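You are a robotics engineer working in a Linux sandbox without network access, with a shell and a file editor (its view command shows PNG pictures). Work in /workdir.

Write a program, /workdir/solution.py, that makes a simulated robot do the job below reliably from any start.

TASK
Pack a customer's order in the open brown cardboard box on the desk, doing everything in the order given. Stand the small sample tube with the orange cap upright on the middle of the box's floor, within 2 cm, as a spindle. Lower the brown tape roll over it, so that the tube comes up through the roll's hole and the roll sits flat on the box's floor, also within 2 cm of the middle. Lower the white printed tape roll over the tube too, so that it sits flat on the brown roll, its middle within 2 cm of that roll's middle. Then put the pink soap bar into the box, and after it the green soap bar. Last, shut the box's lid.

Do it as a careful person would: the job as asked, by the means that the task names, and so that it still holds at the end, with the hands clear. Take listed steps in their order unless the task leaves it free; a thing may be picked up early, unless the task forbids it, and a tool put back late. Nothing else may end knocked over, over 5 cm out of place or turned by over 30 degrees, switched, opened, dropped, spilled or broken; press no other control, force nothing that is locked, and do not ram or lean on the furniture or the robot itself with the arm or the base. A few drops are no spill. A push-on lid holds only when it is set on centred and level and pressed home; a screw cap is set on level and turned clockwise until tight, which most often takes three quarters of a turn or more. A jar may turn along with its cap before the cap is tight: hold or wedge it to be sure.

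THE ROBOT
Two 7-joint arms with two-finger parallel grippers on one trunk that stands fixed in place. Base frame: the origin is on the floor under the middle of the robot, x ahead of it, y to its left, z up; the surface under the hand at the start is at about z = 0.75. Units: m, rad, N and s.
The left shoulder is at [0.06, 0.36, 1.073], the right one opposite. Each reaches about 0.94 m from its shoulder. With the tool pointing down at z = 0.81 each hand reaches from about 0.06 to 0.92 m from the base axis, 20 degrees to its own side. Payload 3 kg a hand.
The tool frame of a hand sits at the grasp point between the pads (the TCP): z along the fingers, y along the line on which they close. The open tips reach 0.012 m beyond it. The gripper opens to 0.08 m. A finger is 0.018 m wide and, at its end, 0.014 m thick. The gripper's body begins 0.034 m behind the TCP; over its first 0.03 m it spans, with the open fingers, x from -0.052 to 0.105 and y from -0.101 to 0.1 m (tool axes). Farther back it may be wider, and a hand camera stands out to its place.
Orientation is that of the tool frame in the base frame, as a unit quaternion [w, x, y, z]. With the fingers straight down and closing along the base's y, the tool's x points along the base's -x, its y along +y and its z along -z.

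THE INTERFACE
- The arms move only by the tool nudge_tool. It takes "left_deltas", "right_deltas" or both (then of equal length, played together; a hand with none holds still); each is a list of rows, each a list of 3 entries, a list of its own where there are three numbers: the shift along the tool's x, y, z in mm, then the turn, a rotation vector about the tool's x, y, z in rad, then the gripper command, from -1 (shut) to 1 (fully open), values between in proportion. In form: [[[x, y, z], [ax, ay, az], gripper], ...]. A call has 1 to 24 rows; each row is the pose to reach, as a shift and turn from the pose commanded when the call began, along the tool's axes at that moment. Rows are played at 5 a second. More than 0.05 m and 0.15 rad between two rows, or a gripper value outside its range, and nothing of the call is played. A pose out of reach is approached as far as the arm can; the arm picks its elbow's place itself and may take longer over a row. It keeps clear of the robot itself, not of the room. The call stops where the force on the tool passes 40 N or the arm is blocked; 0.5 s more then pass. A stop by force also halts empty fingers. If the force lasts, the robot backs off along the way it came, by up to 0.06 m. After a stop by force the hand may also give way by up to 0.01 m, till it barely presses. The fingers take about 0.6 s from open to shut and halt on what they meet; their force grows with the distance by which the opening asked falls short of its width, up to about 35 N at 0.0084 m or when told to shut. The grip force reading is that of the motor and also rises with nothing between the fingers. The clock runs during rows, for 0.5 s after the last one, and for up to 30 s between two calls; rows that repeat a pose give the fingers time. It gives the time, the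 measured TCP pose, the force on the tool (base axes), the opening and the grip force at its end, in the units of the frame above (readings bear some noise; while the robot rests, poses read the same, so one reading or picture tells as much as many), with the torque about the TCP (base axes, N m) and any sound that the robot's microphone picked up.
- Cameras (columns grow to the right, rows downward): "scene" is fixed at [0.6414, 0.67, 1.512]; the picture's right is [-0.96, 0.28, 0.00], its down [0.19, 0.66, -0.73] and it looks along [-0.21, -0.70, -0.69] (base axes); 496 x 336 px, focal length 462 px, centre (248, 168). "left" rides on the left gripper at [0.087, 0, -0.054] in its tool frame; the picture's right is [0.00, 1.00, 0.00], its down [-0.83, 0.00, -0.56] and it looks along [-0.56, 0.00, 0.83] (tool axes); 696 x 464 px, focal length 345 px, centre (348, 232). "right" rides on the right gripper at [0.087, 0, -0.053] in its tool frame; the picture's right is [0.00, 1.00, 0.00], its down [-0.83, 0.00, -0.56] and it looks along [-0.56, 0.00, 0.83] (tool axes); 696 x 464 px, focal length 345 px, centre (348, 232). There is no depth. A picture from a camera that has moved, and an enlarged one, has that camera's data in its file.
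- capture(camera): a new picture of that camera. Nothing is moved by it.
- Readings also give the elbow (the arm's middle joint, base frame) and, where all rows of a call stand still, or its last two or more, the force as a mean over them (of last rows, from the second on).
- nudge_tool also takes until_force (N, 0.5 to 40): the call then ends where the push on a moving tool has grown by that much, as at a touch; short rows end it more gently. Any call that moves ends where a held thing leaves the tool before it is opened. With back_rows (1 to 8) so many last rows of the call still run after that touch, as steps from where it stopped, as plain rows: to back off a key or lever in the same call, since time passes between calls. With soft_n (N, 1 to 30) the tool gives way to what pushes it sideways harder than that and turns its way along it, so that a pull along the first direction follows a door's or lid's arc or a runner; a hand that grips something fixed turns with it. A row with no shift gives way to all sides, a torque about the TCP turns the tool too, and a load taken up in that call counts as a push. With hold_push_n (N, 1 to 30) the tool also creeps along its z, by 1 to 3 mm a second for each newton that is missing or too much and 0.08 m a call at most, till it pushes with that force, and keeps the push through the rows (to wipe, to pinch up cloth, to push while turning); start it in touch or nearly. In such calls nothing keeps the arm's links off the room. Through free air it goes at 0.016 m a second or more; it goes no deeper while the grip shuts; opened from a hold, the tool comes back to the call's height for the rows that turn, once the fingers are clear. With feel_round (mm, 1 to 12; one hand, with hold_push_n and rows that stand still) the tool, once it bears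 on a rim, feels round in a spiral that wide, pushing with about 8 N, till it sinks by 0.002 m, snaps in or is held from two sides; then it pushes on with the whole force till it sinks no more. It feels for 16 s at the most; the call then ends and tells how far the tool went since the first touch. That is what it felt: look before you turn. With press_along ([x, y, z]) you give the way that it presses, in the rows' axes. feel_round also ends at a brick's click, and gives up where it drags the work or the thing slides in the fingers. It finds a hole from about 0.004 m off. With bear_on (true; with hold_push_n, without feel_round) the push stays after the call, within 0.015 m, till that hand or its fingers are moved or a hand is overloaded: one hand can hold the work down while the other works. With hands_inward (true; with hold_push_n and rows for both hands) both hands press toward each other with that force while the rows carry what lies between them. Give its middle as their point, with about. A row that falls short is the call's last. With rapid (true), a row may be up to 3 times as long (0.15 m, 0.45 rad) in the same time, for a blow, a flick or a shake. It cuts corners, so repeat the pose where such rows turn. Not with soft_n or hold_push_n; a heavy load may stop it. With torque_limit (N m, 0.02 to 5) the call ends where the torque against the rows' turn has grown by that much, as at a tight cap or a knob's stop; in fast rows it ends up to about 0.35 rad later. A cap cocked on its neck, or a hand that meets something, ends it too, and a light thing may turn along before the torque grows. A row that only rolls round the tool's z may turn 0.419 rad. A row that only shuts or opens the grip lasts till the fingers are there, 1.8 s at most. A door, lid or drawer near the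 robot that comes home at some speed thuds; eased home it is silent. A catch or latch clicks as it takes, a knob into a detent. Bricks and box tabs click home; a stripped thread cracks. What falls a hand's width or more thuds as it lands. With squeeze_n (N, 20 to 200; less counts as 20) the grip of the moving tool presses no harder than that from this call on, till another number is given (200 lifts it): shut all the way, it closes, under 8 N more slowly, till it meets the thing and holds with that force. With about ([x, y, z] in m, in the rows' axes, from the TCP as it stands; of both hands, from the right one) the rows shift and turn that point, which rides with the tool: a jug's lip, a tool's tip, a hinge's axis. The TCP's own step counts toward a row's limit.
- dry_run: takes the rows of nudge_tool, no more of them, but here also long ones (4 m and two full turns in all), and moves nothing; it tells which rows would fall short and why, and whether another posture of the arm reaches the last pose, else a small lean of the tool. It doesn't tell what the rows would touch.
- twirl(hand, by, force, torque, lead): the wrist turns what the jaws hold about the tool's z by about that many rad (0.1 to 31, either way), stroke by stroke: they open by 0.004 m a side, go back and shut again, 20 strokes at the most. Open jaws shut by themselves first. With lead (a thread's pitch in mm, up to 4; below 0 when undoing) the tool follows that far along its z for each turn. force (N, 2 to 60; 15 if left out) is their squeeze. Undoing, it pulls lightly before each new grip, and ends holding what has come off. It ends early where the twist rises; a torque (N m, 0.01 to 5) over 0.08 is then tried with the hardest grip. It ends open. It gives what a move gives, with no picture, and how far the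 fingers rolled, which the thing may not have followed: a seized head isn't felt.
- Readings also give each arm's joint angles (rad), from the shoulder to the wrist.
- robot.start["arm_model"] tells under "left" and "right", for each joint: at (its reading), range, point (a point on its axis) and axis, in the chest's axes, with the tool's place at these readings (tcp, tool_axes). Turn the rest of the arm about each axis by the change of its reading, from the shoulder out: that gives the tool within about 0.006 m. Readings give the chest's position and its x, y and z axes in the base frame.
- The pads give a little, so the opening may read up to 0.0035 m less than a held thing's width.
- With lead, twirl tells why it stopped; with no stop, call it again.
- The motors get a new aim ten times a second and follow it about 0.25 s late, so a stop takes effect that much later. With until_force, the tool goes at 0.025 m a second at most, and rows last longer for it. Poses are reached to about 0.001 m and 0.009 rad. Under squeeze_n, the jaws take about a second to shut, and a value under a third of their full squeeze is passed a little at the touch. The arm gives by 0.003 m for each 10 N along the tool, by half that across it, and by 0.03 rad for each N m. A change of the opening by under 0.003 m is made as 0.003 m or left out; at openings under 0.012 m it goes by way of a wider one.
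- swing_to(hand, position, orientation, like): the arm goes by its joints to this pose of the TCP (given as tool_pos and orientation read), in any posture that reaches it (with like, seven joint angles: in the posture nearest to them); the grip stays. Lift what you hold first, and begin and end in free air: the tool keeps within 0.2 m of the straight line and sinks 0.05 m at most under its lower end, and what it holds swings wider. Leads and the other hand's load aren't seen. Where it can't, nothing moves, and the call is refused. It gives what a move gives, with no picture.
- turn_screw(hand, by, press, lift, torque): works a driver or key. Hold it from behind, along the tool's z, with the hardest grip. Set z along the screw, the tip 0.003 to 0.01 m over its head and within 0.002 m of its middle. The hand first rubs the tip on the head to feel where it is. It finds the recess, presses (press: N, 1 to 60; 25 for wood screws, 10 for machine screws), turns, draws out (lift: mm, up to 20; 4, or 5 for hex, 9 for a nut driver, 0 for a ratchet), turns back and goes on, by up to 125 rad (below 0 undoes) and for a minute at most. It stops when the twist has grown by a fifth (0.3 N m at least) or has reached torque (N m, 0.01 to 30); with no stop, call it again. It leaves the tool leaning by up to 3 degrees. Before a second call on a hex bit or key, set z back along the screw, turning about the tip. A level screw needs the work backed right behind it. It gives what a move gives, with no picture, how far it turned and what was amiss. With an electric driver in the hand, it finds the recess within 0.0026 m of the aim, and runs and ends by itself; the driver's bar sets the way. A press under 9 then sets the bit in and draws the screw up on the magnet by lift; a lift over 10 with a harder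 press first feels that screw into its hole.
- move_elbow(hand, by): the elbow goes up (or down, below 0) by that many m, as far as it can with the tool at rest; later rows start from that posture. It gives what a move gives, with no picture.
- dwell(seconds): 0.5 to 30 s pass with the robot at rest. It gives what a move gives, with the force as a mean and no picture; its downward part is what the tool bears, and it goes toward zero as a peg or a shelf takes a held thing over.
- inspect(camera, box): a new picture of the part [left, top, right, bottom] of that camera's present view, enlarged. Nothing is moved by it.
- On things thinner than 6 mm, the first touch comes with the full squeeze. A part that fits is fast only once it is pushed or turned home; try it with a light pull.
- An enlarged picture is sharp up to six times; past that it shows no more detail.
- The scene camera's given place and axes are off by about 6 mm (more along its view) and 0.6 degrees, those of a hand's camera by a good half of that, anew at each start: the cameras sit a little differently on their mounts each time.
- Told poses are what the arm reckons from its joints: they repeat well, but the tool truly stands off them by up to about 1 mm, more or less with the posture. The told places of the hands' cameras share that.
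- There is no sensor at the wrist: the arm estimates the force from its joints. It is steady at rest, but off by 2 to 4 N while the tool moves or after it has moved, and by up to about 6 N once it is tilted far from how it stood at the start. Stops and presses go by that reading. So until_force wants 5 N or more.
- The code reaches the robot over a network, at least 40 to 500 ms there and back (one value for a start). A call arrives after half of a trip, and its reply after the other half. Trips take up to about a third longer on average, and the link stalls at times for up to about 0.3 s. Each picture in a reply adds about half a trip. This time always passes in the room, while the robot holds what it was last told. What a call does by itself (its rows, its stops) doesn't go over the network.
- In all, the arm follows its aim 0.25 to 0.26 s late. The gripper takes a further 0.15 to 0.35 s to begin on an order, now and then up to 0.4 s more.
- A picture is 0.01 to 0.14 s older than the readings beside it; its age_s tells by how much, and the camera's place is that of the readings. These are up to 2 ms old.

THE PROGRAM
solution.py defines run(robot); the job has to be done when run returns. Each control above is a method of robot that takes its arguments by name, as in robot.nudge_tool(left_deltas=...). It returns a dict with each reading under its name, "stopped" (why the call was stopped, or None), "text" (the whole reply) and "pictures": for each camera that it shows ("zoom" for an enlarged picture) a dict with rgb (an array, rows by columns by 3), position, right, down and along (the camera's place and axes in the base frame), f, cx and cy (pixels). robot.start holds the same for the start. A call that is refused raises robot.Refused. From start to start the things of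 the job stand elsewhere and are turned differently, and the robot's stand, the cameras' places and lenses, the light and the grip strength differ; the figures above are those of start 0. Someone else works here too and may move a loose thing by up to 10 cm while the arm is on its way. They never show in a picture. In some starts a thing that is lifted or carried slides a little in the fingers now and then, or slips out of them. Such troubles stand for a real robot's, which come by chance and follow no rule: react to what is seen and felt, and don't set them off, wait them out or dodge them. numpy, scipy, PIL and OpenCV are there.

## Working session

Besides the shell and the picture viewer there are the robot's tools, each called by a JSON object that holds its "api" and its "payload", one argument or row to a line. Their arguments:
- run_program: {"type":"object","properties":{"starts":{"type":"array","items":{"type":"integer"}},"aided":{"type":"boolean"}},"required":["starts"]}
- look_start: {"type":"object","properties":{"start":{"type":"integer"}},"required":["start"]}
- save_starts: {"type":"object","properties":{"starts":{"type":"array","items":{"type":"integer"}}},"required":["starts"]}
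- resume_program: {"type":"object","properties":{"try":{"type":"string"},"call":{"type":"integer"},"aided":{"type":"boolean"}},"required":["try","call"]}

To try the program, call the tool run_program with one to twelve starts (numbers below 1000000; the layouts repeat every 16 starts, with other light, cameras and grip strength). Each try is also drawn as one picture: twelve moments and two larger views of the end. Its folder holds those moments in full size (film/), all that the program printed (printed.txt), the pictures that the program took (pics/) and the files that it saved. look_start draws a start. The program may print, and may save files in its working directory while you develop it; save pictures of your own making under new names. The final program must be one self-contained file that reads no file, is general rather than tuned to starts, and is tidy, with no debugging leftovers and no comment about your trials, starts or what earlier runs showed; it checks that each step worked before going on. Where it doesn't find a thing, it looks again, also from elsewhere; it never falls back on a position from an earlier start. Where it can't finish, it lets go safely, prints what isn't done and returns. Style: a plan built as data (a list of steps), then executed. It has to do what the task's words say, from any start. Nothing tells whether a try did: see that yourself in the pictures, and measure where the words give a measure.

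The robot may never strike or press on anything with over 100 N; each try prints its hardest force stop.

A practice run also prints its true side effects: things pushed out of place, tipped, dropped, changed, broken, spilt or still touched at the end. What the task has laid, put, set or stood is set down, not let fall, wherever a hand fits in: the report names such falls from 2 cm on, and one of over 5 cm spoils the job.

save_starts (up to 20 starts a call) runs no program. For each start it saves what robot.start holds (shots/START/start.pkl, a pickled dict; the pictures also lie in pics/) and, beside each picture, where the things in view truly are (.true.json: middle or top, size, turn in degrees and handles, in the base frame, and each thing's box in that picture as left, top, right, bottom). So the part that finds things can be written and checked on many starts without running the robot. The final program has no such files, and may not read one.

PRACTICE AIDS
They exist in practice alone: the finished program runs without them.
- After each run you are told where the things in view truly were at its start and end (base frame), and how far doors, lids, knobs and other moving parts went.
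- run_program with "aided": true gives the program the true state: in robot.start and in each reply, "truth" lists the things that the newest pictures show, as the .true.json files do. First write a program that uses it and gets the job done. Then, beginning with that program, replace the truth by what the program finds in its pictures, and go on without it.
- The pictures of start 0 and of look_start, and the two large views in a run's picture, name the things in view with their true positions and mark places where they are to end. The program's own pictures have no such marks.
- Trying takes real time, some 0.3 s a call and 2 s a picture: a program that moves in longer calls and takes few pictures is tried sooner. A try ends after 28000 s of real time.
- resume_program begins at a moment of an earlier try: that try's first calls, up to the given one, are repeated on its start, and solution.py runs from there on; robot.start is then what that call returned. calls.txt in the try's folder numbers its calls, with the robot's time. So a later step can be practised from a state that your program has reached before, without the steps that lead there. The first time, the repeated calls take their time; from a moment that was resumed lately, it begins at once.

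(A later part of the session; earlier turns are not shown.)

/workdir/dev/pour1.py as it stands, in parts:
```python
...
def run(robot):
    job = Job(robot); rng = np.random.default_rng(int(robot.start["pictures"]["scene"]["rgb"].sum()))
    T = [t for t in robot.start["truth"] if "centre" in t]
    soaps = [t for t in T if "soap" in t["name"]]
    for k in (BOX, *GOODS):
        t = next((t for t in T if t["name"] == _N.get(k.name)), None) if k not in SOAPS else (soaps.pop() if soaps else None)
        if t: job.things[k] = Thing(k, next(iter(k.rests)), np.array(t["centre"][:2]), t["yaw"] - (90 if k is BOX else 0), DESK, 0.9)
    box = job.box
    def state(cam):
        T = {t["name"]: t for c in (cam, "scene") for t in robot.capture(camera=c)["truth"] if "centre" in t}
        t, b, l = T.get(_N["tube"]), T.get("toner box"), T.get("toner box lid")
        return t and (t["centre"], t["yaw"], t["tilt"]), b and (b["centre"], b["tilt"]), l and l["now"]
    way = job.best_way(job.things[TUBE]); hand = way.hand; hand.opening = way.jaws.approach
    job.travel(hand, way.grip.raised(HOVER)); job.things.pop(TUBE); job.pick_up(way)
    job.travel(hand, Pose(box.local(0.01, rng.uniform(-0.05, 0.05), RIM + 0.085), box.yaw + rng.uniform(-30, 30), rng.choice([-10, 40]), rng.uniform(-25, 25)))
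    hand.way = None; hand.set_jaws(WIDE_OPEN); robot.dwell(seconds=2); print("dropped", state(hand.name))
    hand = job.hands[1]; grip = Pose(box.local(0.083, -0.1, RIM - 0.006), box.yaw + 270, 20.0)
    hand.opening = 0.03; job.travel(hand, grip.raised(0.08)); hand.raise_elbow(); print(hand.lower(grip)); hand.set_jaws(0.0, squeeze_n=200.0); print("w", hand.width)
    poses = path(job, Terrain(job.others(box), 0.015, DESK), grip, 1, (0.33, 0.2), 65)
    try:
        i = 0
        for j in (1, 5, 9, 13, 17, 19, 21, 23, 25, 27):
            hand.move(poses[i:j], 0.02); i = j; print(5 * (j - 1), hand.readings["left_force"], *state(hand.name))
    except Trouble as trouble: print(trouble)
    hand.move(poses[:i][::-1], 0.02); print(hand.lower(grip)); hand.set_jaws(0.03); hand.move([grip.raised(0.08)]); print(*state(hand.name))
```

```bash
cd /workdir && cat src/d_job.py
```

```text
# ---------------------------------------------------------------- the workplace

HOVER = 0.08  # height of the last look before a grip
STANDING_TILTS = ((-15.0, 75.0), (42.0, -48.0))  # at which a lying thing is taken, and stood on its end
BOX_TILT = 15.0  # tilt at which the hand and its camera fit into the box
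DESK_MIDDLE = np.array([0.55, 0.15])
OVERVIEWS = ((0.62, -0.02), (0.62, 0.22))
CLOSER_LOOKS = ((0.7, 0.1), (0.7, -0.08), (0.5, -0.12), (0.48, 0.08), (0.5, 0.28), (0.7, 0.28),
                (0.55, 0.45), (0.32, 0.35), (0.32, 0.15))


class Job:
    """The two hands and what they know of the desk."""

    def __init__(self, robot):
        self.robot = robot
        self.hands = [Hand(robot, "right"), Hand(robot, "left")]
        self.things = {}  # kind -> where it was last seen
        self.hints = {}  # kind -> where to look first when it is lost
        self.spots = {}  # kind -> where it first stood, which is a level place on the desk
        self.box_place = None  # where the box first stood
        self.chosen = None  # the way that was last chosen to move a thing
        self.blocked = []  # ways on which the arm or its load met something
        self.lid_tries = []  # (hand, place along the lid's edge) of each try at the lid

    @property
    def box(self):
        return self.things[BOX]

    def others(self, thing):
        return [other for other in self.things.values() if other.kind is not thing.kind]

    def in_box(self, xy):
        return BOX in self.things and (np.abs((xy - self.box.xy) @ self.box.axes[:2, :2]) < BOX_HALF).all()

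    def level_for(self, kind):
        """The height in the box on which a thing belongs."""
        return FLOOR + ROLL_HEIGHT if kind is WHITE_ROLL else FLOOR

    # ------------------------------------------------------------ getting about

    def make_room(self, hand):
        for other in self.hands:
            if other is not hand and not other.is_parked:
                self.travel(other, other.home)

    def easiest(self, options):
        """Of options (hand, poses, drawback), the index of the easiest that the robot finds in reach."""
        costs = np.array([drawback for _, _, drawback in options], float)
        for hand, other in zip(self.hands, self.hands[::-1]):
            own = [index for index, option in enumerate(options) if option[0] is hand]
            if own:
                if abs(hand.joints[2]) > np.pi / 2:
                    self.make_room(other)
                hand.raise_elbow()
                costs[own] += hand.efforts([options[index][1] for index in own], self.things.values())
                costs[own] += 0.0 if other.is_parked else 0.3
        for index in np.argsort(costs)[:min(8, np.isfinite(costs).sum())]:
            hand, poses, _ = options[index]
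            self.make_room(hand)
            if hand.reaches(poses):
                return index
        return None

    def travel(self, hand, goal):
        """Go to a pose in free air, over whatever stands on the way. A load is carried low."""
        if goal is not hand.home:
            self.make_room(hand)
        step = 0.03 if hand.way else 0.045
        route = [hand.pose, *hand.route([hand.pose, goal], step)]
        terrain = Terrain(self.things.values(), 0.018, DESK + 0.04)
        points = np.vstack([HAND_BODY, *hand.parts(), *fingers(hand.opening if not hand.way else hand.width)])
        planned = np.array([pose.position[2] for pose in route])
        heights = planned + 0.015 - [terrain.clearance(pose.carry(points)) for pose in route]
        heights = maximum_filter1d(np.maximum(heights, planned.min() if hand.way else planned), 3)
        heights = np.minimum(np.maximum.accumulate(heights), np.maximum.accumulate(heights[::-1])[::-1])
        end = goal.raised(max(0.0, 0.015 - terrain.clearance(goal.carry(points))))
        hand.move([pose.raised(by) for pose, by in zip(route, heights - planned)] + [end], step)

    def look_at(self, point, distance, yaws=range(0, 360, 30), hands=None):
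        """A picture of a point, taken steeply from above with the handier hand."""
        poses = [Pose(np.asarray(point), yaw, 27.0) for yaw in yaws]
        poses = [replace(pose, position=pose.carry(-CAMERA_PLACE - distance * CAMERA_VIEW)) for pose in poses]
        options = [(hand, [pose], 0.0) for hand in hands or self.hands for pose in poses]
        best = self.easiest(options)
        if best is None:
            raise Trouble("no hand can look there")
        hand, (pose,), _ = options[best]
        hand.opening = WIDE_OPEN
        self.travel(hand, pose)
        return hand.look()

    # ------------------------------------------------------------ finding things

    def notice(self, view, kind, middle, reach, level=DESK, rests=None):
        """Note where a picture shows a thing, if it does."""
        thing = search(view, kind, middle, reach, level, rests)
        if thing is None or thing.score < kind.least_score:
            return None
        if level > DESK and not self.in_box(thing.xy):
            return None
        if level <= FLOOR and kind is not BOX:
            thing = refine(view, replace(thing, level=FLOOR if self.in_box(thing.xy) else DESK))
        self.things[kind] = thing
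        return thing

    def track(self, view, thing):
        """Note where a thing is now. At its last place its outline alone tells it, whatever the glare."""
        kept = search(view, thing.kind, thing.xy, 0.008, thing.level, [thing.rest], by_colour=False)
        found = self.notice(view, thing.kind, thing.xy, 0.11, thing.level)
        if kept and kept.score > (found.score if found else 0.34):
            found = self.things[thing.kind] = kept
        return found

    def survey(self):
        """Find the box, and get an overview of the desk with each hand."""
        for x, y, distance in ((0.35, -0.05, 0.33), (0.38, 0.1, 0.36), (0.38, -0.18, 0.36), (0.45, 0.0, 0.38)):
            view = self.look_at((x, y, RIM), distance, [0.0])
            if self.notice(view, BOX, (x, y), 0.2):
                self.box_place = self.box.xy
                break
        else:
            raise Trouble("the box is not to be seen")
        views = [view] + [self.look_at((*place, DESK), 0.35, hands=[hand])
                          for hand, place in zip(self.hands, OVERVIEWS)]
        for kind in GOODS:
            usual = next(iter(kind.rests))
            fits = [fit for fit in (search(view, kind, DESK_MIDDLE, 0.42, DESK, [usual]) for view in views) if fit]
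            fits = [fit for fit in fits if all(apart(fit.xy, spot) > 0.025 for spot in self.spots.values())]
            best = max(fits, key=lambda fit: fit.score, default=None)
            if best and best.score > kind.least_score:
                self.things[kind], self.spots[kind] = best, best.xy

    def look_into_box(self, aside=0.0, is_open=True):
        """A picture from above the box, which is measured afresh; what is packed goes along with it."""
        for distance in (0.25, 0.25, 0.33):
            before = self.box
            view = self.look_at(before.local(0.015, aside, RIM), distance, [before.yaw])
            if self.notice(view, BOX, before.xy, 0.13):
                for kind, thing in self.things.items():
                    if thing.level > DESK and apart(before.xy, self.box.xy) > 0.007:
                        self.things[kind] = replace(thing, xy=thing.xy + self.box.xy - before.xy)
                if apart(before.xy, self.box.xy) < 0.025:
                    return view
            elif not is_open:
                return view
        raise Trouble("the box is not to be seen")

    def find(self, kind):
        """Look for a thing from one place after another, on the desk and on what is packed."""
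        if kind in self.things:
            self.lose(kind, self.things[kind].xy)
        for place in ([self.hints[kind]] if kind in self.hints else []) + [*CLOSER_LOOKS, self.box.xy]:
            try:
                view = self.look_at((*place, DESK), 0.3)
            except Trouble:
                continue
            tops = [thing.top for thing in self.things.values() if thing.kind in ROLLS and thing.level > DESK]
            thing = self.notice(view, kind, self.box.xy, 0.07, max(tops)) if tops else None
            thing = thing or self.notice(view, kind, place, 0.25)
            if thing:
                return thing
        raise Trouble(f"the {kind.name} is not to be seen")

    def lose(self, kind, hint):
        self.things.pop(kind, None)
        self.hints[kind] = np.asarray(hint)[:2]

    # ------------------------------------------------------------ ways to move a thing

    def ways_to_box(self, thing, hand):
        """Take an upright thing by its top, to go to its place in the box."""
        box, level = self.box, self.level_for(thing.kind)
        if thing.kind in SOAPS:
            taken = [other.xy for other in self.others(thing) if other.kind in SOAPS and other.level == FLOOR]
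            ends = [box.local(0.018, side * 0.098, 0.0)[:2] for side in (1, -1)]
            ends = [end for end in ends if all(apart(end, other) > 0.1 for other in taken)]
            goals = [(end, box.yaw + quarter) for end in ends for quarter in (90, -90)]
            jaws, depth, tilt, yaws = outside_jaws(thing, thing.yaw), 0.003, 0.0, (thing.yaw, thing.yaw + 180)
        else:
            goals = [(box.xy, box.yaw)]
            jaws, depth = (INSIDE_JAWS, 0.001) if thing.kind in ROLLS else (outside_jaws(thing, 0.0), 0.01)
            tilt, yaws = BOX_TILT, box.yaw + np.arange(0, 360, 15)
        height = thing.top - depth - thing.level
        for yaw in yaws:
            for xy, goal_yaw in goals:
                facing_in = (box.xy - xy) @ heading(goal_yaw)[:2] >= 0
                yield Way(hand, jaws, thing, Pose(np.r_[thing.xy, thing.level + height], yaw, tilt),
                          replace(thing, xy=xy, yaw=goal_yaw, level=level),
                          Pose(np.r_[xy, level + height], goal_yaw, tilt), 0.0 if facing_in else 0.3)

    def free_spots(self, thing):
        """Places at and between those where things first stood, the roomiest first."""
        obstacles = Obstacles(self.others(thing))
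        pairs = combinations_with_replacement([*self.spots.values()] or [thing.xy], 2)
        places = np.array([[*(first + second) / 2, DESK + 0.02] for first, second in pairs])
        spots = []
        for place in places[np.argsort(-obstacles.tree.query(places)[0]), :2]:
            if all(apart(place, spot) > 0.04 for spot in spots):
                spots.append(place)
        return spots

    def ways_to_spots(self, thing, hand, grip, rest, tilt, spots):
        """Ways to set a thing down on the desk, with the tool at another tilt, and to rest so."""
        jaws, lever = outside_jaws(thing, grip.yaw), (grip.position - thing.position) @ grip.axes
        for spot in spots:
            for yaw in range(0, 360, 30):
                result = replace(thing, rest=rest, xy=spot, yaw=thing.yaw + yaw - grip.yaw, level=DESK)
                goal = Pose(Pose(result.position, yaw, tilt).carry(lever), yaw, tilt)
                yield Way(hand, jaws, thing, grip, result, goal, abs(spot[0] - DESK_MIDDLE[0]))

    def ways_to_stand(self, thing, hand):
        """Take a lying thing by one end (a tube by its cap), and stand it on the other."""
        spots = self.free_spots(thing)[:8]
        for end in (thing.yaw,) if thing.kind is TUBE else (thing.yaw, thing.yaw + 180):
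            inset = ((thing.hull - thing.position) @ heading(end)).max() - 0.012
            point = np.r_[thing.xy, max(thing.level + 0.018, thing.top - 0.016)] + inset * heading(end)
            for before, after in STANDING_TILTS:
                grip = Pose(point, end if after < before else end + 180, before)
                yield from self.ways_to_spots(thing, hand, grip, "upright", after, spots)

    def ways_to_shift(self, thing, hand):
        """Take a tube or a bar in any way that fits, just to set it down where there is more room.

        The fingers may come down askew; they turn the thing as they shut."""
        spots = [spot for spot in self.free_spots(thing) if apart(spot, thing.xy) > 0.04][:2]
        point = np.r_[thing.middle, max(thing.level + 0.018, thing.top - 0.006)]
        for yaw in np.r_[self.box.yaw + np.arange(0, 360, 15), thing.yaw + np.arange(0, 360, 90)]:
            skew = (yaw - thing.yaw + 45) % 90 - 45
            turned = thing.turned(skew)
            jaws = outside_jaws(turned, yaw)
            across = (jaws.holding + FINGER_WIDTH * abs(heading(skew)[1])) / heading(skew)[0]
            jaws = replace(jaws, approach=min(round(across + 0.02, 2), WIDE_OPEN))
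            drawback = abs(skew) / 60 + (across > WIDE_OPEN - 0.008)
            for tilt in (0.0, 15.0, 30.0, 45.0) if across < WIDE_OPEN - 0.003 else ():
                for way in self.ways_to_spots(turned, hand, Pose(point, yaw, tilt), thing.rest, tilt, spots):
                    yield replace(way, jaws=jaws, drawback=way.drawback + drawback)

    def ways_to_drag(self, thing, hand):
        """Draw a thing that the fingers cannot get round out into the open, by bearing on its top.

        The fingers trail, so that they do not dig in."""
        point = np.r_[thing.middle, thing.top + 0.008]
        for aside in (0.0, 45.0, -45.0) if thing.level == DESK else ():
            shift = 0.04 * heading(self.box.yaw + aside)
            result = replace(thing, xy=thing.xy + shift[:2])
            for yaw, tilt in product(self.box.yaw + np.arange(0, 360, 15), (-15.0, 0.0, 15.0, 30.0, 45.0)):
                grip = Pose(point, yaw, tilt)
                if grip.axes[:, 2] @ shift < 0.001:
                    yield Way(hand, SHUT_JAWS, thing, grip, result, grip.shifted(shift), abs(aside) / 90)

    def best_way(self, thing):
        """The easiest way to move a thing on that is in reach and leaves room round the hand, or None."""
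        roomy, tight = (Terrain(self.others(thing), margin, 0.0) for margin in (0.02, 0.004))
        direct = self.ways_to_box if thing.rest == "upright" else self.ways_to_stand
        for family in (direct, self.ways_to_shift, self.ways_to_drag):
            ways, options = [], []
            for way in (way for hand in self.hands for way in family(thing, hand)):
                shape = np.vstack([HAND_BODY, *fingers(way.jaws.approach)])
                points = way.grip.carry(shape)
                if tight.clearance(points) < 0.001:
                    continue
                poses = [way.grip.raised(HOVER), way.grip, way.goal.raised(HOVER), way.goal]
                if way.jaws is SHUT_JAWS:
                    points = np.vstack([points, way.goal.carry(shape), way.result.hull + 0.003 * UP])
                elif way.result.level == DESK:
                    on_top = Pose(np.r_[way.result.xy, way.result.top], way.goal.yaw)
                    points = np.vstack([points, way.goal.carry(shape), on_top.carry(shape), way.result.hull])
                    poses += [on_top.raised(HOVER)]
                if tight.clearance(points) >= 0.001:
                    cramped = roomy.clearance(points) < 0.01
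                    ways.append(way)
                    options.append((way.hand, poses, way.drawback + cramped + sum(map(way.resembles, self.blocked))))
            best = self.easiest(options)
            if best is not None:
                return ways[best]
        return None

    def choose(self, kind):
        """Settle on a way to move a thing. If it is lost or seems out of reach, it is looked for afresh."""
        self.chosen = self.best_way(self.things[kind]) if kind in self.things else None
        self.chosen = self.chosen or self.best_way(self.find(kind))
        if self.chosen is None:
            raise Trouble(f"no hand can get at the {kind.name}")
        return self.chosen

    # ------------------------------------------------------------ handling

    def approach(self, kind):
        """Bring a hand over a thing and take a last look from there; gives the way to move it.

        The box may hide the thing from that look; then a look from elsewhere has to do."""
        way, is_hidden = self.choose(kind), False
        for _ in range(4):
            hand = way.hand
            hand.opening = way.jaws.approach
            self.travel(hand, way.grip.raised(HOVER))
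            view = hand.look()
            for other in self.others(way.thing):
                if other.kind in GOODS and other.level == DESK:
                    self.track(view, other)
            is_lost = not self.track(view, self.things[kind]) and not is_hidden
            if is_lost:
                self.lose(kind, way.thing.xy)
            aimed, way = way, self.choose(kind)
            if way.hand is hand and way.jaws == aimed.jaws and way.grip.is_near(hand.pose, 0.015, 20.0):
                self.lose(kind, way.thing.xy)
                return way
            is_hidden = is_lost and apart(way.thing.xy, aimed.thing.xy) < 0.006
        raise Trouble(f"the {kind.name} does not stay where it was seen")

    def pick_up(self, way):
        hand, kind = way.hand, way.thing.kind
        if hand.lower(way.grip) > 0.004:
            hand.move([hand.pose.raised(HOVER)])
            raise Blocked(f"the hand met something above the {kind.name}")
        hand.way = way
        hand.set_jaws(way.jaws.command, squeeze_n=way.jaws.squeeze)
        if not hand.holds:
            raise Trouble(f"the fingers missed the {kind.name}")
        hand.move([hand.pose.raised(0.05)], 0.02)

    def let_go(self, hand):
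        """Ease the fingers and draw them up. A roll that clings to them is set down once more."""
        jaws, low, hand.way = hand.way.jaws, hand.pose, None
        for narrower in (0.0, 0.003, 0.006):
            hand.set_jaws(jaws.release - narrower)
            hand.move([low.raised(0.022)], 0.011)
            if jaws is not INSIDE_JAWS:
                break
            hand.set_jaws(jaws.command)
            if hand.width > jaws.command - 0.006:
                break
            hand.lower(low)
        hand.move([low.raised(0.09)], 0.03)

    def set_down(self, hand, goal, result):
        """Lower the load until it is borne, and let go."""
        on_rim = result.kind in SOAPS and result.level == FLOOR
        beyond = goal.position[2] - (RIM - 0.033) if on_rim else 0.008
        if hand.lower(goal, beyond) > 0.016 and hand.lower(goal, beyond) > 0.016:
            hand.move([hand.pose.raised(0.05)], 0.02)
            raise Blocked(f"the {result.kind.name} met something on its way down")
        self.things[result.kind] = result
        self.let_go(hand)

    def check_box_unmoved(self, view):
        box = self.box
        kept, best = refine(view, box), search(view, BOX, box.xy, 0.11)
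        best = best if best and best.score > kept.score + 0.08 else kept
        if best.score < 0.2 or apart(best.xy, box.xy) > 0.008:
            raise Trouble("the box has been moved")

    def recover(self):
        """Put back whatever a hand still holds, and get the fingers clear."""
        for hand in self.hands:
            way = hand.way
            try:
                if hand.holds:
                    self.travel(hand, way.grip.raised(0.05))
                    self.set_down(hand, way.grip, way.thing)
            except Trouble as trouble:
                print(f"While putting it back, {trouble}.")
            if hand.holds:
                with suppress(Trouble):
                    hand.lower(hand.pose.raised(way.grip.position[2] - hand.position[2]))
            if hand.way:
                self.lose(way.thing.kind, hand.position)
                self.let_go(hand)
                self.robot.dwell(seconds=1.5)
```

```bash
cd /workdir && cat src/e_plan.py; cat dev/inject.py; cat dev/wrap.py; cat dev/pour2.py; cat dev/pour0.py
```

```text
# ---------------------------------------------------------------- the steps

def pack(job, kind):
    """Bring a thing to its place in the box, standing it up on the desk first if it lies."""
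    for _ in range(5):
        way = job.approach(kind)
        if way.jaws is SHUT_JAWS:
            way.hand.slide(way.grip, way.goal)
            continue
        job.pick_up(way)
        if way.result.level > DESK:
            break
        job.travel(way.hand, way.goal.raised(0.04))
        job.set_down(way.hand, way.goal, way.result)
    else:
        raise Trouble(f"the {kind.name} does not stay upright")
    hand, goal, result = way.hand, way.goal, way.result
    above = replace(goal, position=np.r_[goal.position[:2], RIM + 0.11])
    if kind in ROLLS:
        job.travel(hand, above.shifted(0.085 * heading(goal.yaw)))
        tube = job.notice(hand.look(), TUBE, job.box.xy, 0.02, FLOOR, ["upright"])
        if tube is None:
            raise Trouble("the tube is not in the middle of the box")
        # The fingers pass on either side of the tube, so the hand follows it along the box.
        shift = ((tube.xy - result.xy) @ heading(goal.yaw + 90)[:2]) * heading(goal.yaw + 90)
        goal, above = goal.shifted(shift), above.shifted(shift)
    job.travel(hand, above)
    job.check_box_unmoved(hand.look())
    job.set_down(hand, goal, result)


def tube_stands(job, kind, view):
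    tube = job.notice(view, kind, job.box.xy, 0.14, FLOOR)
    return tube is not None and tube.rest == "upright" and apart(tube.xy, job.box.xy) < 0.012


def roll_sits(job, kind, view):
    below = job.box if kind is BROWN_ROLL else job.things.get(BROWN_ROLL, job.box)
    roll = job.notice(view, kind, job.box.xy, 0.09, job.level_for(kind))
    if roll is None or apart(roll.xy, below.xy) > 0.018 or abs(refine(view, roll, True).level - roll.level) > 0.006:
        return False
    return job.notice(view, TUBE, roll.xy, HOLE_RADIUS - TUBE_RADIUS, FLOOR, ["upright"]) is not None


def soap_is_inside(job, kind, view):
    """The bar may stand, lean or lie, so it is told as a new pale patch on the card beside the rolls."""
    if kind in job.things and job.things[kind].level != FLOOR:
        return False
    places = np.array([job.box.local(x, side * y, FLOOR + 0.03) for side in (1, -1)
                       for x in np.arange(-0.06, 0.061, 0.005) for y in np.arange(0.07, 0.131, 0.005)])
    for thing in job.things.values():
        if thing.kind not in (BOX, kind):
            places = places[~view.covers(thing.hull, places, 6)]
    warmth = view.sample(view.warmth, places)
    pale = places[warmth < 0.66 * np.median(warmth)]
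    if len(pale) < 25:
        return False
    bar = Thing(kind, "upright", np.median(pale[:, :2], axis=0), job.box.yaw + 90, FLOOR)
    fit = search(view, kind, bar.xy, 0.03, FLOOR, by_colour=False)
    job.things[kind] = fit if fit and fit.score > kind.least_score else bar
    return True


def box_is_in_place(job, kind, view=None):
    return apart(job.box.xy, job.box_place) < 0.035


def put_box_back(job, kind):
    """If the box has been shifted, push it toward its place by the rim, square to one wall."""
    if box_is_in_place(job, kind):
        return
    box = job.box
    x, y = (job.box_place - box.xy) @ box.axes[:2, :2]
    if abs(x) > abs(y):
        wall, shift = box.local(BOX_HALF[0], 0.0, RIM + 0.004), x * heading(box.yaw)
    else:
        wall, shift = box.local(0.0, np.sign(y) * BOX_HALF[1], RIM + 0.004), y * heading(box.yaw + 90)
    ahead = shift / np.linalg.norm(shift)
    start, end = (Pose(wall + by, box.yaw + 180) for by in (-0.03 * ahead, shift - 0.015 * ahead))
    best = job.easiest([(hand, [start.raised(0.04), start, end], 0.0) for hand in job.hands])
    if best is None:
        raise Trouble("no hand can push the box back")
    hand = job.hands[best]
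    hand.opening = 0.0
    job.travel(hand, start.raised(0.04))
    hand.slide(start, end)


# The shut fingers sweep round the hinge: angle, distance from the hinge, distance behind the lid.
LID_SWEEP = ((110, 0.172, 0.013), (100, 0.17, 0.013), (90, 0.168, 0.013), (80, 0.165, 0.013), (60, 0.16, 0.013),
             (40, 0.155, 0.013), (25, 0.155, 0.016), (12, 0.155, 0.016), (0, 0.155, 0.016))


def lid_sweep(box, opened, along):
    return [Pose(lid_point(box, angle, radius, along, behind), box.yaw + 180)
            for angle, radius, behind in ((opened, 0.18, 0.027), *LID_SWEEP)]


def reach_for_lid(job):
    """Bring a hand over the open lid's free edge, clear of the other arm; gives it and its place along the edge."""
    places, options = [], []
    for hand, other in zip(job.hands, job.hands[::-1]):
        for along in (0.0, 0.045, -0.045):
            sweep = lid_sweep(job.box, LID_OPEN, along)
            crowded = max(0.0, 0.25 - apart(sweep[0].position, other.arm.points[0]))
            drawback = 2.0 * abs(along) + 10.0 * crowded + 0.5 * job.lid_tries.count((hand, along))
            places.append((hand, along))
            options.append((hand, [sweep[0].raised(0.06), *sweep], drawback))
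    best = job.easiest(options)
    if best is None:
        raise Trouble("no hand can get behind the lid")
    job.lid_tries.append(places[best])
    hand, poses, _ = options[best]
    hand.opening = 0.0
    job.travel(hand, poses[0])
    return places[best]


def lid_angle(box, view):
    """How far the lid is open, if its free edge shows."""
    angles = np.arange(108, 135)
    edges = np.array([[lid_point(box, angle, LID_LENGTH, along) for along in np.linspace(-0.05, 0.05, 20)]
                      for angle in angles])
    scores = view.support(edges, heading(box.yaw + 90), 4.0)
    return angles[scores.argmax()] if scores.max() > 0.4 else None


def shut_lid(job, kind):
    """Reach down behind the lid, push it over, and press it home."""
    hand, along = reach_for_lid(job)
    opened = lid_angle(job.box, hand.look())
    if opened is None or abs(opened - LID_OPEN) > 4:
        job.look_into_box(is_open=False)
        hand, along = reach_for_lid(job)
        opened = lid_angle(job.box, hand.look())
    sweep = lid_sweep(job.box, opened or LID_OPEN, along)
    if hand.lower(sweep[0]) > 0.005:
        hand.move([sweep[0].raised(0.06)])
        raise Trouble("the fingers did not get behind the lid")
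    hand.move(sweep[1:-1], 0.012)
    hand.move([sweep[-1].raised(-0.006)], 0.002, feel=10.0)
    gap = hand.position[2] - sweep[-1].position[2]
    hand.move([hand.pose.raised(0.1)], 0.03)
    if gap > 0.005:
        raise Trouble("the lid does not come down on the rim")


def lid_is_shut(job, kind, view):
    def support(angle):
        corners = np.array([lid_point(job.box, angle, radius, side * BOX_HALF[1], CARD)
                            for radius, side in ((0, 1), (LID_LENGTH, 1), (LID_LENGTH, -1), (0, -1))])
        return view.support(*along_loop(corners, corners, 120), 4.0)

    roll = search(view, WHITE_ROLL, job.box.xy, 0.03, job.level_for(WHITE_ROLL))
    return max(range(0, 131, 3), key=support) <= 6 and (roll is None or roll.score < WHITE_ROLL.least_score)


@dataclass(frozen=True)
class Step:
    text: str
    kind: Kind
    act: object  # (job, kind)
    holds: object  # (job, kind, view of the box from above) -> whether the step is done


PLAN = [
    Step("stand the tube on the middle of the box's floor", TUBE, pack, tube_stands),
    Step("lower the brown tape roll over the tube", BROWN_ROLL, pack, roll_sits),
    Step("lower the white tape roll onto the brown one", WHITE_ROLL, pack, roll_sits),
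    Step("put the pink soap bar into the box", PINK_SOAP, pack, soap_is_inside),
    Step("put the green soap bar into the box", GREEN_SOAP, pack, soap_is_inside),
    Step("see that the box stands in its place", BOX, put_box_back, box_is_in_place),
    Step("shut the lid", BOX, shut_lid, lid_is_shut),
]
ATTEMPTS = 8


def confirm(job, step):
    """Whether a step is done, by one look into the box or else by a second one from aside."""
    for aside in (0.0, 0.02):
        if step.holds(job, step.kind, job.look_into_box(aside, is_open=step.act is not shut_lid)):
            return True
    return False


def attempt(job, step):
    """Have one go at a step; tells whether it is done."""
    try:
        step.act(job, step.kind)
    except (Trouble, job.robot.Refused) as trouble:
        print(f"Trouble with '{step.text}': {trouble}.")
        if isinstance(trouble, Blocked) and job.chosen:
            job.blocked.append(job.chosen)
        job.recover()
        if isinstance(trouble, Slipped):
            job.look_into_box()
            return False
    return confirm(job, step)


def execute(job, plan):
    """Carry out the steps in their order; tells how many of them are done."""
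    done, attempts = 0, [0] * len(plan)
    while done < len(plan) and attempts[done] < ATTEMPTS:
        step = plan[done]
        attempts[done] += 1
        try:
            if attempt(job, step):
                print(f"Done: {step.text}.")
                done += 1
            elif done and plan[done - 1].kind is TUBE and not confirm(job, plan[done - 1]):
                done -= 1
        except (Trouble, job.robot.Refused) as trouble:
            print(f"Trouble after '{step.text}': {trouble}.")
    return done


def run(robot):
    job, done = Job(robot), 0
    try:
        job.survey()
        done = execute(job, PLAN)
        job.recover()
        for hand in job.hands:
            job.travel(hand, hand.home)
    except (Trouble, robot.Refused) as trouble:
        print(f"Stopping: {trouble}.")
    for step in PLAN[done:]:
        print(f"Not done: {step.text}.")

# ================================================================ development: drop things on purpose
_rng = None; _left = list(_DROP)
_getattr = _Spy.__getattr__
_init = Job.__init__
def _init2(self, robot): _init(self, robot); _LOG["job"] = self
Job.__init__ = _init2
def _getattr2(self, name):
    call = _getattr(self, name)
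    def call2(**kw):
        global _rng
        if _rng is None: _rng = np.random.default_rng(int(self.start["pictures"]["scene"]["rgb"].sum()))
        if name == "nudge_tool" and "until_force" not in kw:
            h = "left" if "left_deltas" in kw else "right"; hand = [x for x in _LOG["job"].hands if x.name == h][0]; rows = kw[h + "_deltas"]
            if hand.way and hand.way.thing.kind.name in _left and len(rows) > 5 and (hand.way.result.level > DESK or _rng.random() < 0.4):
                _left.remove(hand.way.thing.kind.name)
                i = min(len(rows) - 1, int(_rng.uniform(*_SHARE) * len(rows))); g = 2 * hand.way.jaws.approach / WIDE_OPEN - 1
                rows = rows + [rows[-1]] * 3
                kw[h + "_deltas"] = (rows[:i] + [[r[0], r[1], g] for r in rows[i:i + 4]])[:24]
                print(f"Dropping the {hand.way.thing.kind.name} at row {i} of {len(rows) - 3}")
        return call(**kw)
    return call2
_Spy.__getattr__ = _getattr2
PLAN = PLAN[:_STEPS]


# ================================================================ development logging
import pickle as _pk, time as _time
_LOG = {"n": 0, "truth": None, "t": 0.0}
_NAMES = {"tube": "emulsion sample tube", "brown tape roll": "brown tape roll", "white tape roll": "printed tape roll", "box": "toner box"}
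def _truth(kind, xy):
    T = [t for t in _LOG["truth"] or [] if "centre" in t and (t["name"] == _NAMES.get(kind.name) or ("soap" in kind.name and "soap" in t["name"]))]
    return min(T, key=lambda t: apart(t["centre"], xy), default=None)
class _Spy:
    def __init__(self, robot): self._r = robot; self.start = robot.start; self.Refused = robot.Refused
    def __getattr__(self, name):
        def call(**kw):
            o = getattr(self._r, name)(**kw)
            _LOG["t"] = o.get("t", _LOG["t"])
            if name == "capture": _LOG["truth"] = o.get("truth"); _LOG["pic"] = o["pictures"][kw["camera"]]
            if name == "dry_run" and "every row is in reach" not in o["text"]: print("    dry:", o["text"][:300].replace("\n", " "))
            if "left_elbow" in o: _LOG.setdefault("arm", []).append({k: o[k] for k in o if k == "t" or k.endswith(("elbow", "joint angles", "tool_pos", "orientation"))})
            if name in ("swing_to", "move_elbow"): print(f"    [{o['t']:.0f}] {name}", o[kw["hand"] + "_joint angles"], o[kw["hand"] + "_elbow"], o["stopped"])
            if name == "nudge_tool":
                h = "left" if "left_deltas" in kw else "right"
                heard = [l for l in o["text"].split("\n") if "heard" in l]
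                if o["stopped"] or heard or len(kw[h + "_deltas"]) == 1:
                    print(f"    [{o['t']:.0f}] {h[0]} {np.round(o[h+'_tool_pos'], 4)} w={o[h+'_grip_width']} F={o[h+'_force']} {(o['stopped'] or '')[:45]} {heard or ''}")
            return o
        return call
_look = Hand.look
def _look2(self):
    had = self.camera_offset is not None
    v = _look(self); _LOG["n"] += 1; v.n = _LOG["n"]
    if not had: print("    calibrated", self.name, None if self.camera_offset is None else np.round(self.camera_offset*1000, 1))
    _pk.dump({"pic": v.told, "offset": self.camera_offset, "hidden": [self.pose.carry(p) for p in self.parts()], "truth": _LOG["truth"], "pose": (self.name, self.position, self.pose.yaw, self.pose.tilt, self.width)}, open(f"v{v.n:03d}.pkl", "wb"))
    return v
Hand.look = _look2
_search = search
def search(view, kind, middle, reach, level=DESK, rests=None, by_colour=True):
    f = _search(view, kind, middle, reach, level, rests, by_colour)
    if f is None: return f
    t = _truth(kind, f.xy); e = ""
    if f.score < 0.36 and kind is not BOX and reach in (0.42, 0.11) and t and apart(t["centre"], f.xy) < 0.01: return f
    if f.score < 0.33 and reach in (0.42, 0.11) and kind is not BOX: return f
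    if t: e = f"err {np.round((f.xy - t['centre'][:2])*1000, 1)} z {t['foot_top_z']} tilt {t['tilt']}"
    print(f"    v{view.n} {kind.name[:5]} {f.rest[:3]} r={reach:.3f} s={f.score:.2f} {np.round(f.xy, 3)} yaw {f.yaw:.0f} {e}")
    return f
_choose = Job.choose
def _choose2(self, kind):
    t0 = _time.process_time(); w = _choose(self, kind); thing = w.thing
    print(f"  [{_LOG['t']:.0f}] way {thing.kind.name[:5]} {w.hand.name} grip {np.round(w.grip.position, 3)} {wrap(w.grip.yaw):.0f}/{w.grip.tilt:.0f} -> {np.round(w.goal.position, 3)} {wrap(w.goal.yaw):.0f}/{w.goal.tilt:.0f} cpu {_time.process_time()-t0:.1f}")
    return w
Job.choose = _choose2
_run = run
def run(robot):
    import io, contextlib
    buf = io.StringIO()
    try:
        with contextlib.redirect_stdout(buf): _run(_Spy(robot))
    finally:
        open("log.txt", "w").write(buf.getvalue()); _pk.dump(_LOG.get("arm"), open("arm.pkl", "wb"))
        print("\n".join(l for l in buf.getvalue().split("\n") if l and l[0] != " " and not l.startswith("Done")))
        print(f"END done={buf.getvalue().count('Done:')} t={_LOG['t']:.0f} cpu={_time.process_time():.0f}")
import sys; A=sys.argv[1:]; sys.argv=sys.argv[:1]
exec(open('/workdir/dev/pour0.py').read())
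import collections
tab=collections.defaultdict(list)
for n in map(int,A):
    job=setup(n); box=job.box; terrain=Terrain(job.others(box),0.015,DESK); tight=Terrain([box],0.004,0)
    for hand,side,wall,gy in ((job.hands[1],1,'front',180),(job.hands[1],-1,'end',0),(job.hands[1],1,'end',0),(job.hands[0],-1,'front',0)):
        tours=[];sh=[];keys=[]
        for t0 in (25,):
            grip=Pose(box.local(0.083,-side*0.1,RIM-0.004),box.yaw+90+gy,t0,0) if wall=='front' else Pose(box.local(0.0,-side*0.14,RIM-0.004),box.yaw+gy,t0,0)
            for spot,dyaw in product(((0.36,0.15),(0.4,0.2),(0.4,0.3),(0.42,0.42),(0.5,0.45),(0.58,0.45),(0.5,0.1),(0.6,0.1)),range(-135,136,15)):
                p,s,hs=path(job,terrain,grip,side,spot,dyaw,TH=128); tours.append([grip.raised(0.08),grip,*p]); sh.append(s)
                S=np.vstack(s); base=min(np.linalg.norm(S[:,:2]-[0.06,y],axis=1).min() for y in (0.36,-0.36))-0.09
                keys.append(((hand.name,side,wall,gy,t0,spot,dyaw),max(hs[-3:]),base,S[:,0].min()))
        W=judge(job,hand,tours,sh)
        strain=np.max([W['miss']/0.01,(0.06-W['nim'])/0.04,(0.35-W['spare'])/0.3,(0.05-W['room'])/0.045,(W['j3']-0.6)/0.8,W['jump']/60],0)
        for i,k in enumerate(keys): tab[k[0]].append((strain[i],W['boxroom'][i],k[2],k[1],k[3]))
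rows=[(np.max(v,0),np.min(v,0),np.mean(v,0),k) for k,v in tab.items()]
rows=[r for r in rows if r[2][0]<0.9 and r[1][1]>0.015 and r[1][2]>0.02]
for mx,mn,me,k in sorted(rows,key=lambda r:r[2][0]+10*r[2][3])[:30]: print(*k,'strain %.2f/%.2f boxroom %.3f base %.3f spout %.3f/%.3f minx %.2f'%(me[0],mx[0],mn[1],mn[2],me[3],mx[3],mn[4]))
import sys; args=sys.argv[1:]; sys.argv=sys.argv[:1]
exec(open('/workdir/dev/twin.py').read())
def setup(n):
    r=Fake(n); st={'truth':layout(n)}; W=r.world={}; r.lid=True
    for k in (BOX,*GOODS[1:]):
        t=truth(st,k); W[k]=Thing(k,next(iter(k.rests)),np.array(t['centre'][:2]),t['yaw']-(90 if k is BOX else 0),DESK,0.9)
    job=r.job=Job(r); job.spots={k:W[k].xy for k in GOODS[1:]}; job.things=dict(W); Hand.look=lambda s: None
    for h in job.hands: job.travel(h,h.home)
    return job
def of(position,axes):
    yaw,roll,tilt=Rotation.from_matrix(axes@turn('y',180.0)).as_euler('ZXY',degrees=True); return Pose(position,yaw,tilt,roll)
def path(job,terrain,grip,side,spot,dyaw,TH=125,alpha=45):
    box=job.box; C=box.local(BOX_HALF[0],side*BOX_HALF[1],RIM); axis=heading(box.yaw+side*alpha+90)
    shell=np.vstack([block((-.085,-.142,0),(.085,.142,.113),0.03)@box.axes.T+box.position,[lid_point(box,120,r,a) for r in (0.06,0.12,0.19) for a in np.linspace(-.142,.142,8)]])
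    pts=np.vstack([shell,grip.carry(HAND_BODY[::5])]); poses=[]; shells=[]; hs=[]
    for s in np.linspace(0,1,19):
        m=min(1,s/0.65); R=turn('z',dyaw*m)@Rotation.from_rotvec(axis*np.radians(TH*s)).as_matrix(); P=C+m*(np.r_[spot,RIM]-C)
        P=P+UP*(0.012-terrain.clearance((pts-C)@R.T+P)); hs.append(P[2]-DESK)
        poses.append(of(R@(grip.position-C)+P,R@grip.axes)); shells.append((shell-C)@R.T+P)
    return poses,shells,hs
def judge(job,hand,tours,shells):
    marks=np.stack([hand._marks([hand.pose,*t]) for t in tours],1); q=np.tile(hand.joints,(len(tours),1)); n=len(tours)
    W=dict(miss=np.zeros(n),nim=np.ones(n),spare=np.ones(n)*9,room=np.ones(n),boxroom=np.ones(n),j3=np.zeros(n),jump=np.abs(np.diff(marks[2:,:,3],axis=0)).max(0)); O=Obstacles(job.others(job.box))
    for i,(a,b) in enumerate(zip(marks,marks[1:])):
        cnt=int(np.ceil(np.abs((b-a)[W['jump']<60]/[.04,.04,.04,12,8,8]).max()+1e-6))
        for m in np.linspace(a,b,cnt+1)[1:]:
            ax=Rotation.from_euler('ZXY',m[:,[3,5,4]]+[0,0,180],degrees=True).as_matrix(); q,miss,nim,links=hand.arm.follow(q,m[:,:3],ax)
            W['miss']=np.maximum(W['miss'],miss); W['nim']=np.minimum(W['nim'],nim); W['j3']=np.maximum(W['j3'],abs(q[:,2]))
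            W['spare']=np.minimum(W['spare'],np.minimum(q-hand.arm.limits[:,0],hand.arm.limits[:,1]-q).min(1)); W['room']=np.minimum(W['room'],O.distances(links).min(0)-LINK_RADIUS)
        if i>=2:
            S=np.array([s[i-2] for s in shells]); W['boxroom']=np.minimum(W['boxroom'],np.linalg.norm(links.transpose(1,0,2)[:,:,None]-S[:,None],axis=-1).min((1,2))-LINK_RADIUS)
    return W
if args:
  for n in map(int,args):
    job=setup(n); box=job.box; terrain=Terrain(job.others(box),0.015,DESK); tight=Terrain([box],0.004,0); res=[]
    for hand in job.hands:
        tours=[];sh=[];keys=[]
        for side,wall,gy,t0,r0 in product((1,-1),('end','front'),(0,180),(-10,0,20),(-20,0,20)):
            if wall=='end': grip=Pose(box.local(0.0,-side*0.14,RIM-0.004),box.yaw+gy,t0,0)
            else: grip=Pose(box.local(0.083,-side*0.1,RIM-0.004),box.yaw+90+gy,t0,0)
            if r0 or tight.clearance(grip.carry(HAND_BODY))<0.003: continue
            for spot,dyaw in product(((0.33,0.18),(0.33,0.3),(0.36,0.42),(0.5,0.45)),range(-150,151,30)):
                p,s,hs=path(job,terrain,grip,side,spot,dyaw); tours.append([grip.raised(0.08),grip,*p]); sh.append(s); keys.append((hand.name,side,wall,gy,t0,spot,dyaw,round(hs[-4]*1000),round(hs[-1]*1000),round(min(x[:,0].min() for x in s),2)))
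        W=judge(job,hand,tours,sh)
        strain=np.max([W['miss']/0.01,(0.06-W['nim'])/0.04,(0.35-W['spare'])/0.3,(0.05-W['room'])/0.045,(W['j3']-0.6)/0.8,(0.05-W['boxroom'])/0.045,W['jump']/60],0)
        res+=[(strain[i],keys[i],{k:round(float(v[i]),3) for k,v in W.items()}) for i in range(len(keys))]
    res.sort(key=lambda r:r[0]); print('layout',n,box.xy,sum(r[0]<1 for r in res),len(res))
    for r in res[:28]: print('  %.2f'%r[0],*r[1],list(r[2].values()))
```

```bash
cd /workdir && sed -i 's/box.yaw + 270, 20.0)/box.yaw + 270, 25.0)/; s/grip, 1, (0.33, 0.2), 65)/grip, 1, (0.56, 0.45), 120)/' dev/pour1.py && grep -n "0.56\|270" dev/pour1.py && cat src/*.py dev/pour1.py > solution.py
```

```text
31:    hand = job.hands[1]; grip = Pose(box.local(0.083, -0.1, RIM - 0.006), box.yaw + 270, 25.0)
33:    poses = path(job, Terrain(job.others(box), 0.015, DESK), grip, 1, (0.56, 0.45), 120)
```

{"api": "run_program", "payload": {
  "starts": [2,9],
  "aided": true
}}

```text
start 2: the program ran to its end; ended at 110 s after 59 calls; force stops 0; side effects: test tube tipped; test tube on the floor; test tube was dropped, not set down; picture: runs/037_start2/film.png
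truly, at the start (base frame, m): emulsion sample tube middle [0.457, 0.075, 0.788], turned 124.0 degrees; toner box top [0.288, -0.098, 0.754], turned 92.0 degrees; brown tape roll middle [0.629, -0.08, 0.774], turned 2.0 degrees; printed tape roll middle [0.496, 0.195, 0.774], turned 176.0 degrees; unstamped soap bar middle [0.729, 0.145, 0.762], turned 2.0 degrees; toner box middle [0.288, -0.098, 0.806], turned 92.0 degrees; unstamped soap bar middle [0.745, -0.089, 0.762], turned 112.0 degrees; toner box lid middle [0.157, -0.102, 0.94], turned to 120.0 degrees (shut 0.0, open 130.0)
truly, at the end (base frame, m): toner box top [0.287, -0.098, 0.754], turned 92.0 degrees; brown tape roll middle [0.629, -0.08, 0.774], turned 2.0 degrees; printed tape roll middle [0.496, 0.195, 0.774], turned 176.0 degrees; unstamped soap bar middle [0.729, 0.145, 0.762], turned 2.0 degrees; toner box middle [0.287, -0.098, 0.806], turned 92.0 degrees; unstamped soap bar middle [0.745, -0.089, 0.762], turned 112.0 degrees; toner box lid middle [0.156, -0.102, 0.94], turned to 119.8 degrees (shut 0.0, open 130.0); wrapping paper offcut middle [0.6, -0.012, 0.75], its own corners [[0.741, -0.111, 0.75], [0.757, 0.058, 0.75], [0.459, 0.087, 0.75], [0.443, -0.082, 0.75]], 100% lying open
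truly, parts that move: toner box lid turns from 0 (shut) to 130 (open) degrees: 120 at the start, 119.8 to 120.1 on the way, 119.8 at the end; top desk pedestal drawer slides from 0 (shut) to 425 (open) mm: 0 at the start, 0 to 0 on the way, 0 at the end
dropped (([0.318, -0.053, 0.768], 111.0, 89), ([0.288, -0.098, 0.806], 0), 120.0)
-0.0005999999999999339
w 0.004
0 [0.7, 0.9, -2.6] ([0.319, -0.053, 0.783], 111.0, 89) ([0.289, -0.098, 0.821], 1) 120.1
20 [1.2, -0.8, -2.1] ([0.367, 0.075, 0.805], 116.0, 102) ([0.433, -0.014, 0.874], 19) 120.1
40 [0.9, 0.7, -2.3] ([0.5, 0.182, 0.852], 145.0, 115) ([0.578, 0.145, 0.958], 40) 120.1
60 [0.4, 0.9, -1.3] ([0.606, 0.317, 0.808], 178.0, 126) ([0.659, 0.35, 0.931], 59) 120.1
80 [-0.8, 2.7, -0.6] ([0.657, 0.412, 0.808], -160.0, 133) ([0.651, 0.471, 0.932], 80) 120.1
90 [0.0, 2.1, -0.5] ([0.649, 0.413, 0.807], -158.0, 134) ([0.624, 0.477, 0.926], 90) 120.0
100 [-0.5, 2.6, -0.2] ([0.641, 0.415, 0.821], -154.0, 133) ([0.596, 0.483, 0.931], 100) 120.0
110 [-1.3, 3.8, -0.5] ([0.048, 0.546, 0.464], 14.0, 88) ([0.567, 0.489, 0.934], 110) 119.9
120 [-1.3, 3.1, 0.1] ([-0.053, 0.486, 0.014], -2.0, 89) ([0.538, 0.497, 0.931], 120) 119.9
130 [-1.2, 3.3, -0.7] ([-0.053, 0.486, 0.014], -2.0, 89) ([0.51, 0.502, 0.94], 130) 119.8
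-0.0005999999999999339
([-0.053, 0.486, 0.014], -2.0, 89) ([0.287, -0.098, 0.806], 0) 119.8

start 9: the program ran to its end; ended at 84 s after 59 calls; force stops 0; side effects: test tube tipped; test tube was dropped, not set down; picture: runs/037_start9/film.png
truly, at the start (base frame, m): emulsion sample tube middle [0.454, -0.057, 0.788], turned 136.0 degrees; brown tape roll middle [0.572, -0.04, 0.774], turned 7.0 degrees; printed tape roll middle [0.548, 0.325, 0.774], turned -7.0 degrees; unstamped soap bar middle [0.546, 0.145, 0.762], turned 160.0 degrees; toner box middle [0.311, -0.102, 0.806], turned 87.0 degrees; unstamped soap bar middle [0.729, -0.089, 0.762], turned 126.0 degrees; toner box lid middle [0.18, -0.095, 0.94], turned to 120.0 degrees (shut 0.0, open 130.0)
truly, at the end (base frame, m): emulsion sample tube middle [0.518, 0.469, 0.764], turned -173.0 degrees; toner box top [0.311, -0.103, 0.754], turned 87.0 degrees; brown tape roll middle [0.572, -0.04, 0.774], turned 7.0 degrees; printed tape roll middle [0.548, 0.325, 0.774], turned -7.0 degrees; unstamped soap bar middle [0.59, 0.17, 0.762], turned 85.0 degrees; toner box middle [0.311, -0.103, 0.806], turned 87.0 degrees; unstamped soap bar middle [0.729, -0.089, 0.762], turned 126.0 degrees; toner box lid middle [0.18, -0.096, 0.94], turned to 119.9 degrees (shut 0.0, open 130.0); wrapping paper offcut middle [0.6, -0.012, 0.75], its own corners [[0.741, -0.111, 0.75], [0.757, 0.058, 0.75], [0.459, 0.087, 0.75], [0.443, -0.082, 0.75]], 100% lying open
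truly, parts that move: toner box lid turns from 0 (shut) to 130 (open) degrees: 120 at the start, 119.9 to 120.1 on the way, 119.9 at the end; top desk pedestal drawer slides from 0 (shut) to 425 (open) mm: 0 at the start, 0 to 0 on the way, 0 at the end
dropped (([0.298, -0.104, 0.768], 94.0, 89), ([0.311, -0.102, 0.806], 0), 120.0)
0.00019999999999997797
w 0.0041
0 [-0.8, 0.0, -3.7] ([0.299, -0.104, 0.782], 94.0, 90) ([0.312, -0.102, 0.82], 1) 120.1
20 [-0.6, -0.2, -2.5] ([0.372, 0.05, 0.809], -51.0, 75) ([0.447, -0.029, 0.88], 23) 120.1
40 [-1.1, -0.6, -2.6] None ([0.587, 0.125, 0.917], 43) 120.1
60 [0.4, 0.3, -2.1] None ([0.672, 0.335, 0.978], 63) 120.1
80 [1.9, -0.4, -1.9] None ([0.662, 0.464, 0.934], 83) 120.1
90 [0.6, 0.0, -2.1] None ([0.635, 0.473, 0.928], 93) 120.0
100 [1.0, -0.8, -3.2] None ([0.607, 0.481, 0.938], 103) 120.0
110 [1.1, -1.2, -2.9] None ([0.579, 0.49, 0.94], 113) 120.0
120 [1.8, -1.4, -1.6] None ([0.549, 0.5, 0.939], 123) 120.0
130 [1.8, -0.5, -2.6] ([0.518, 0.469, 0.764], -173.0, 89) ([0.52, 0.51, 0.949], 133) 119.9
0.000500000000000056
([0.518, 0.469, 0.764], -173.0, 89) ([0.311, -0.103, 0.806], 0) 119.9
```

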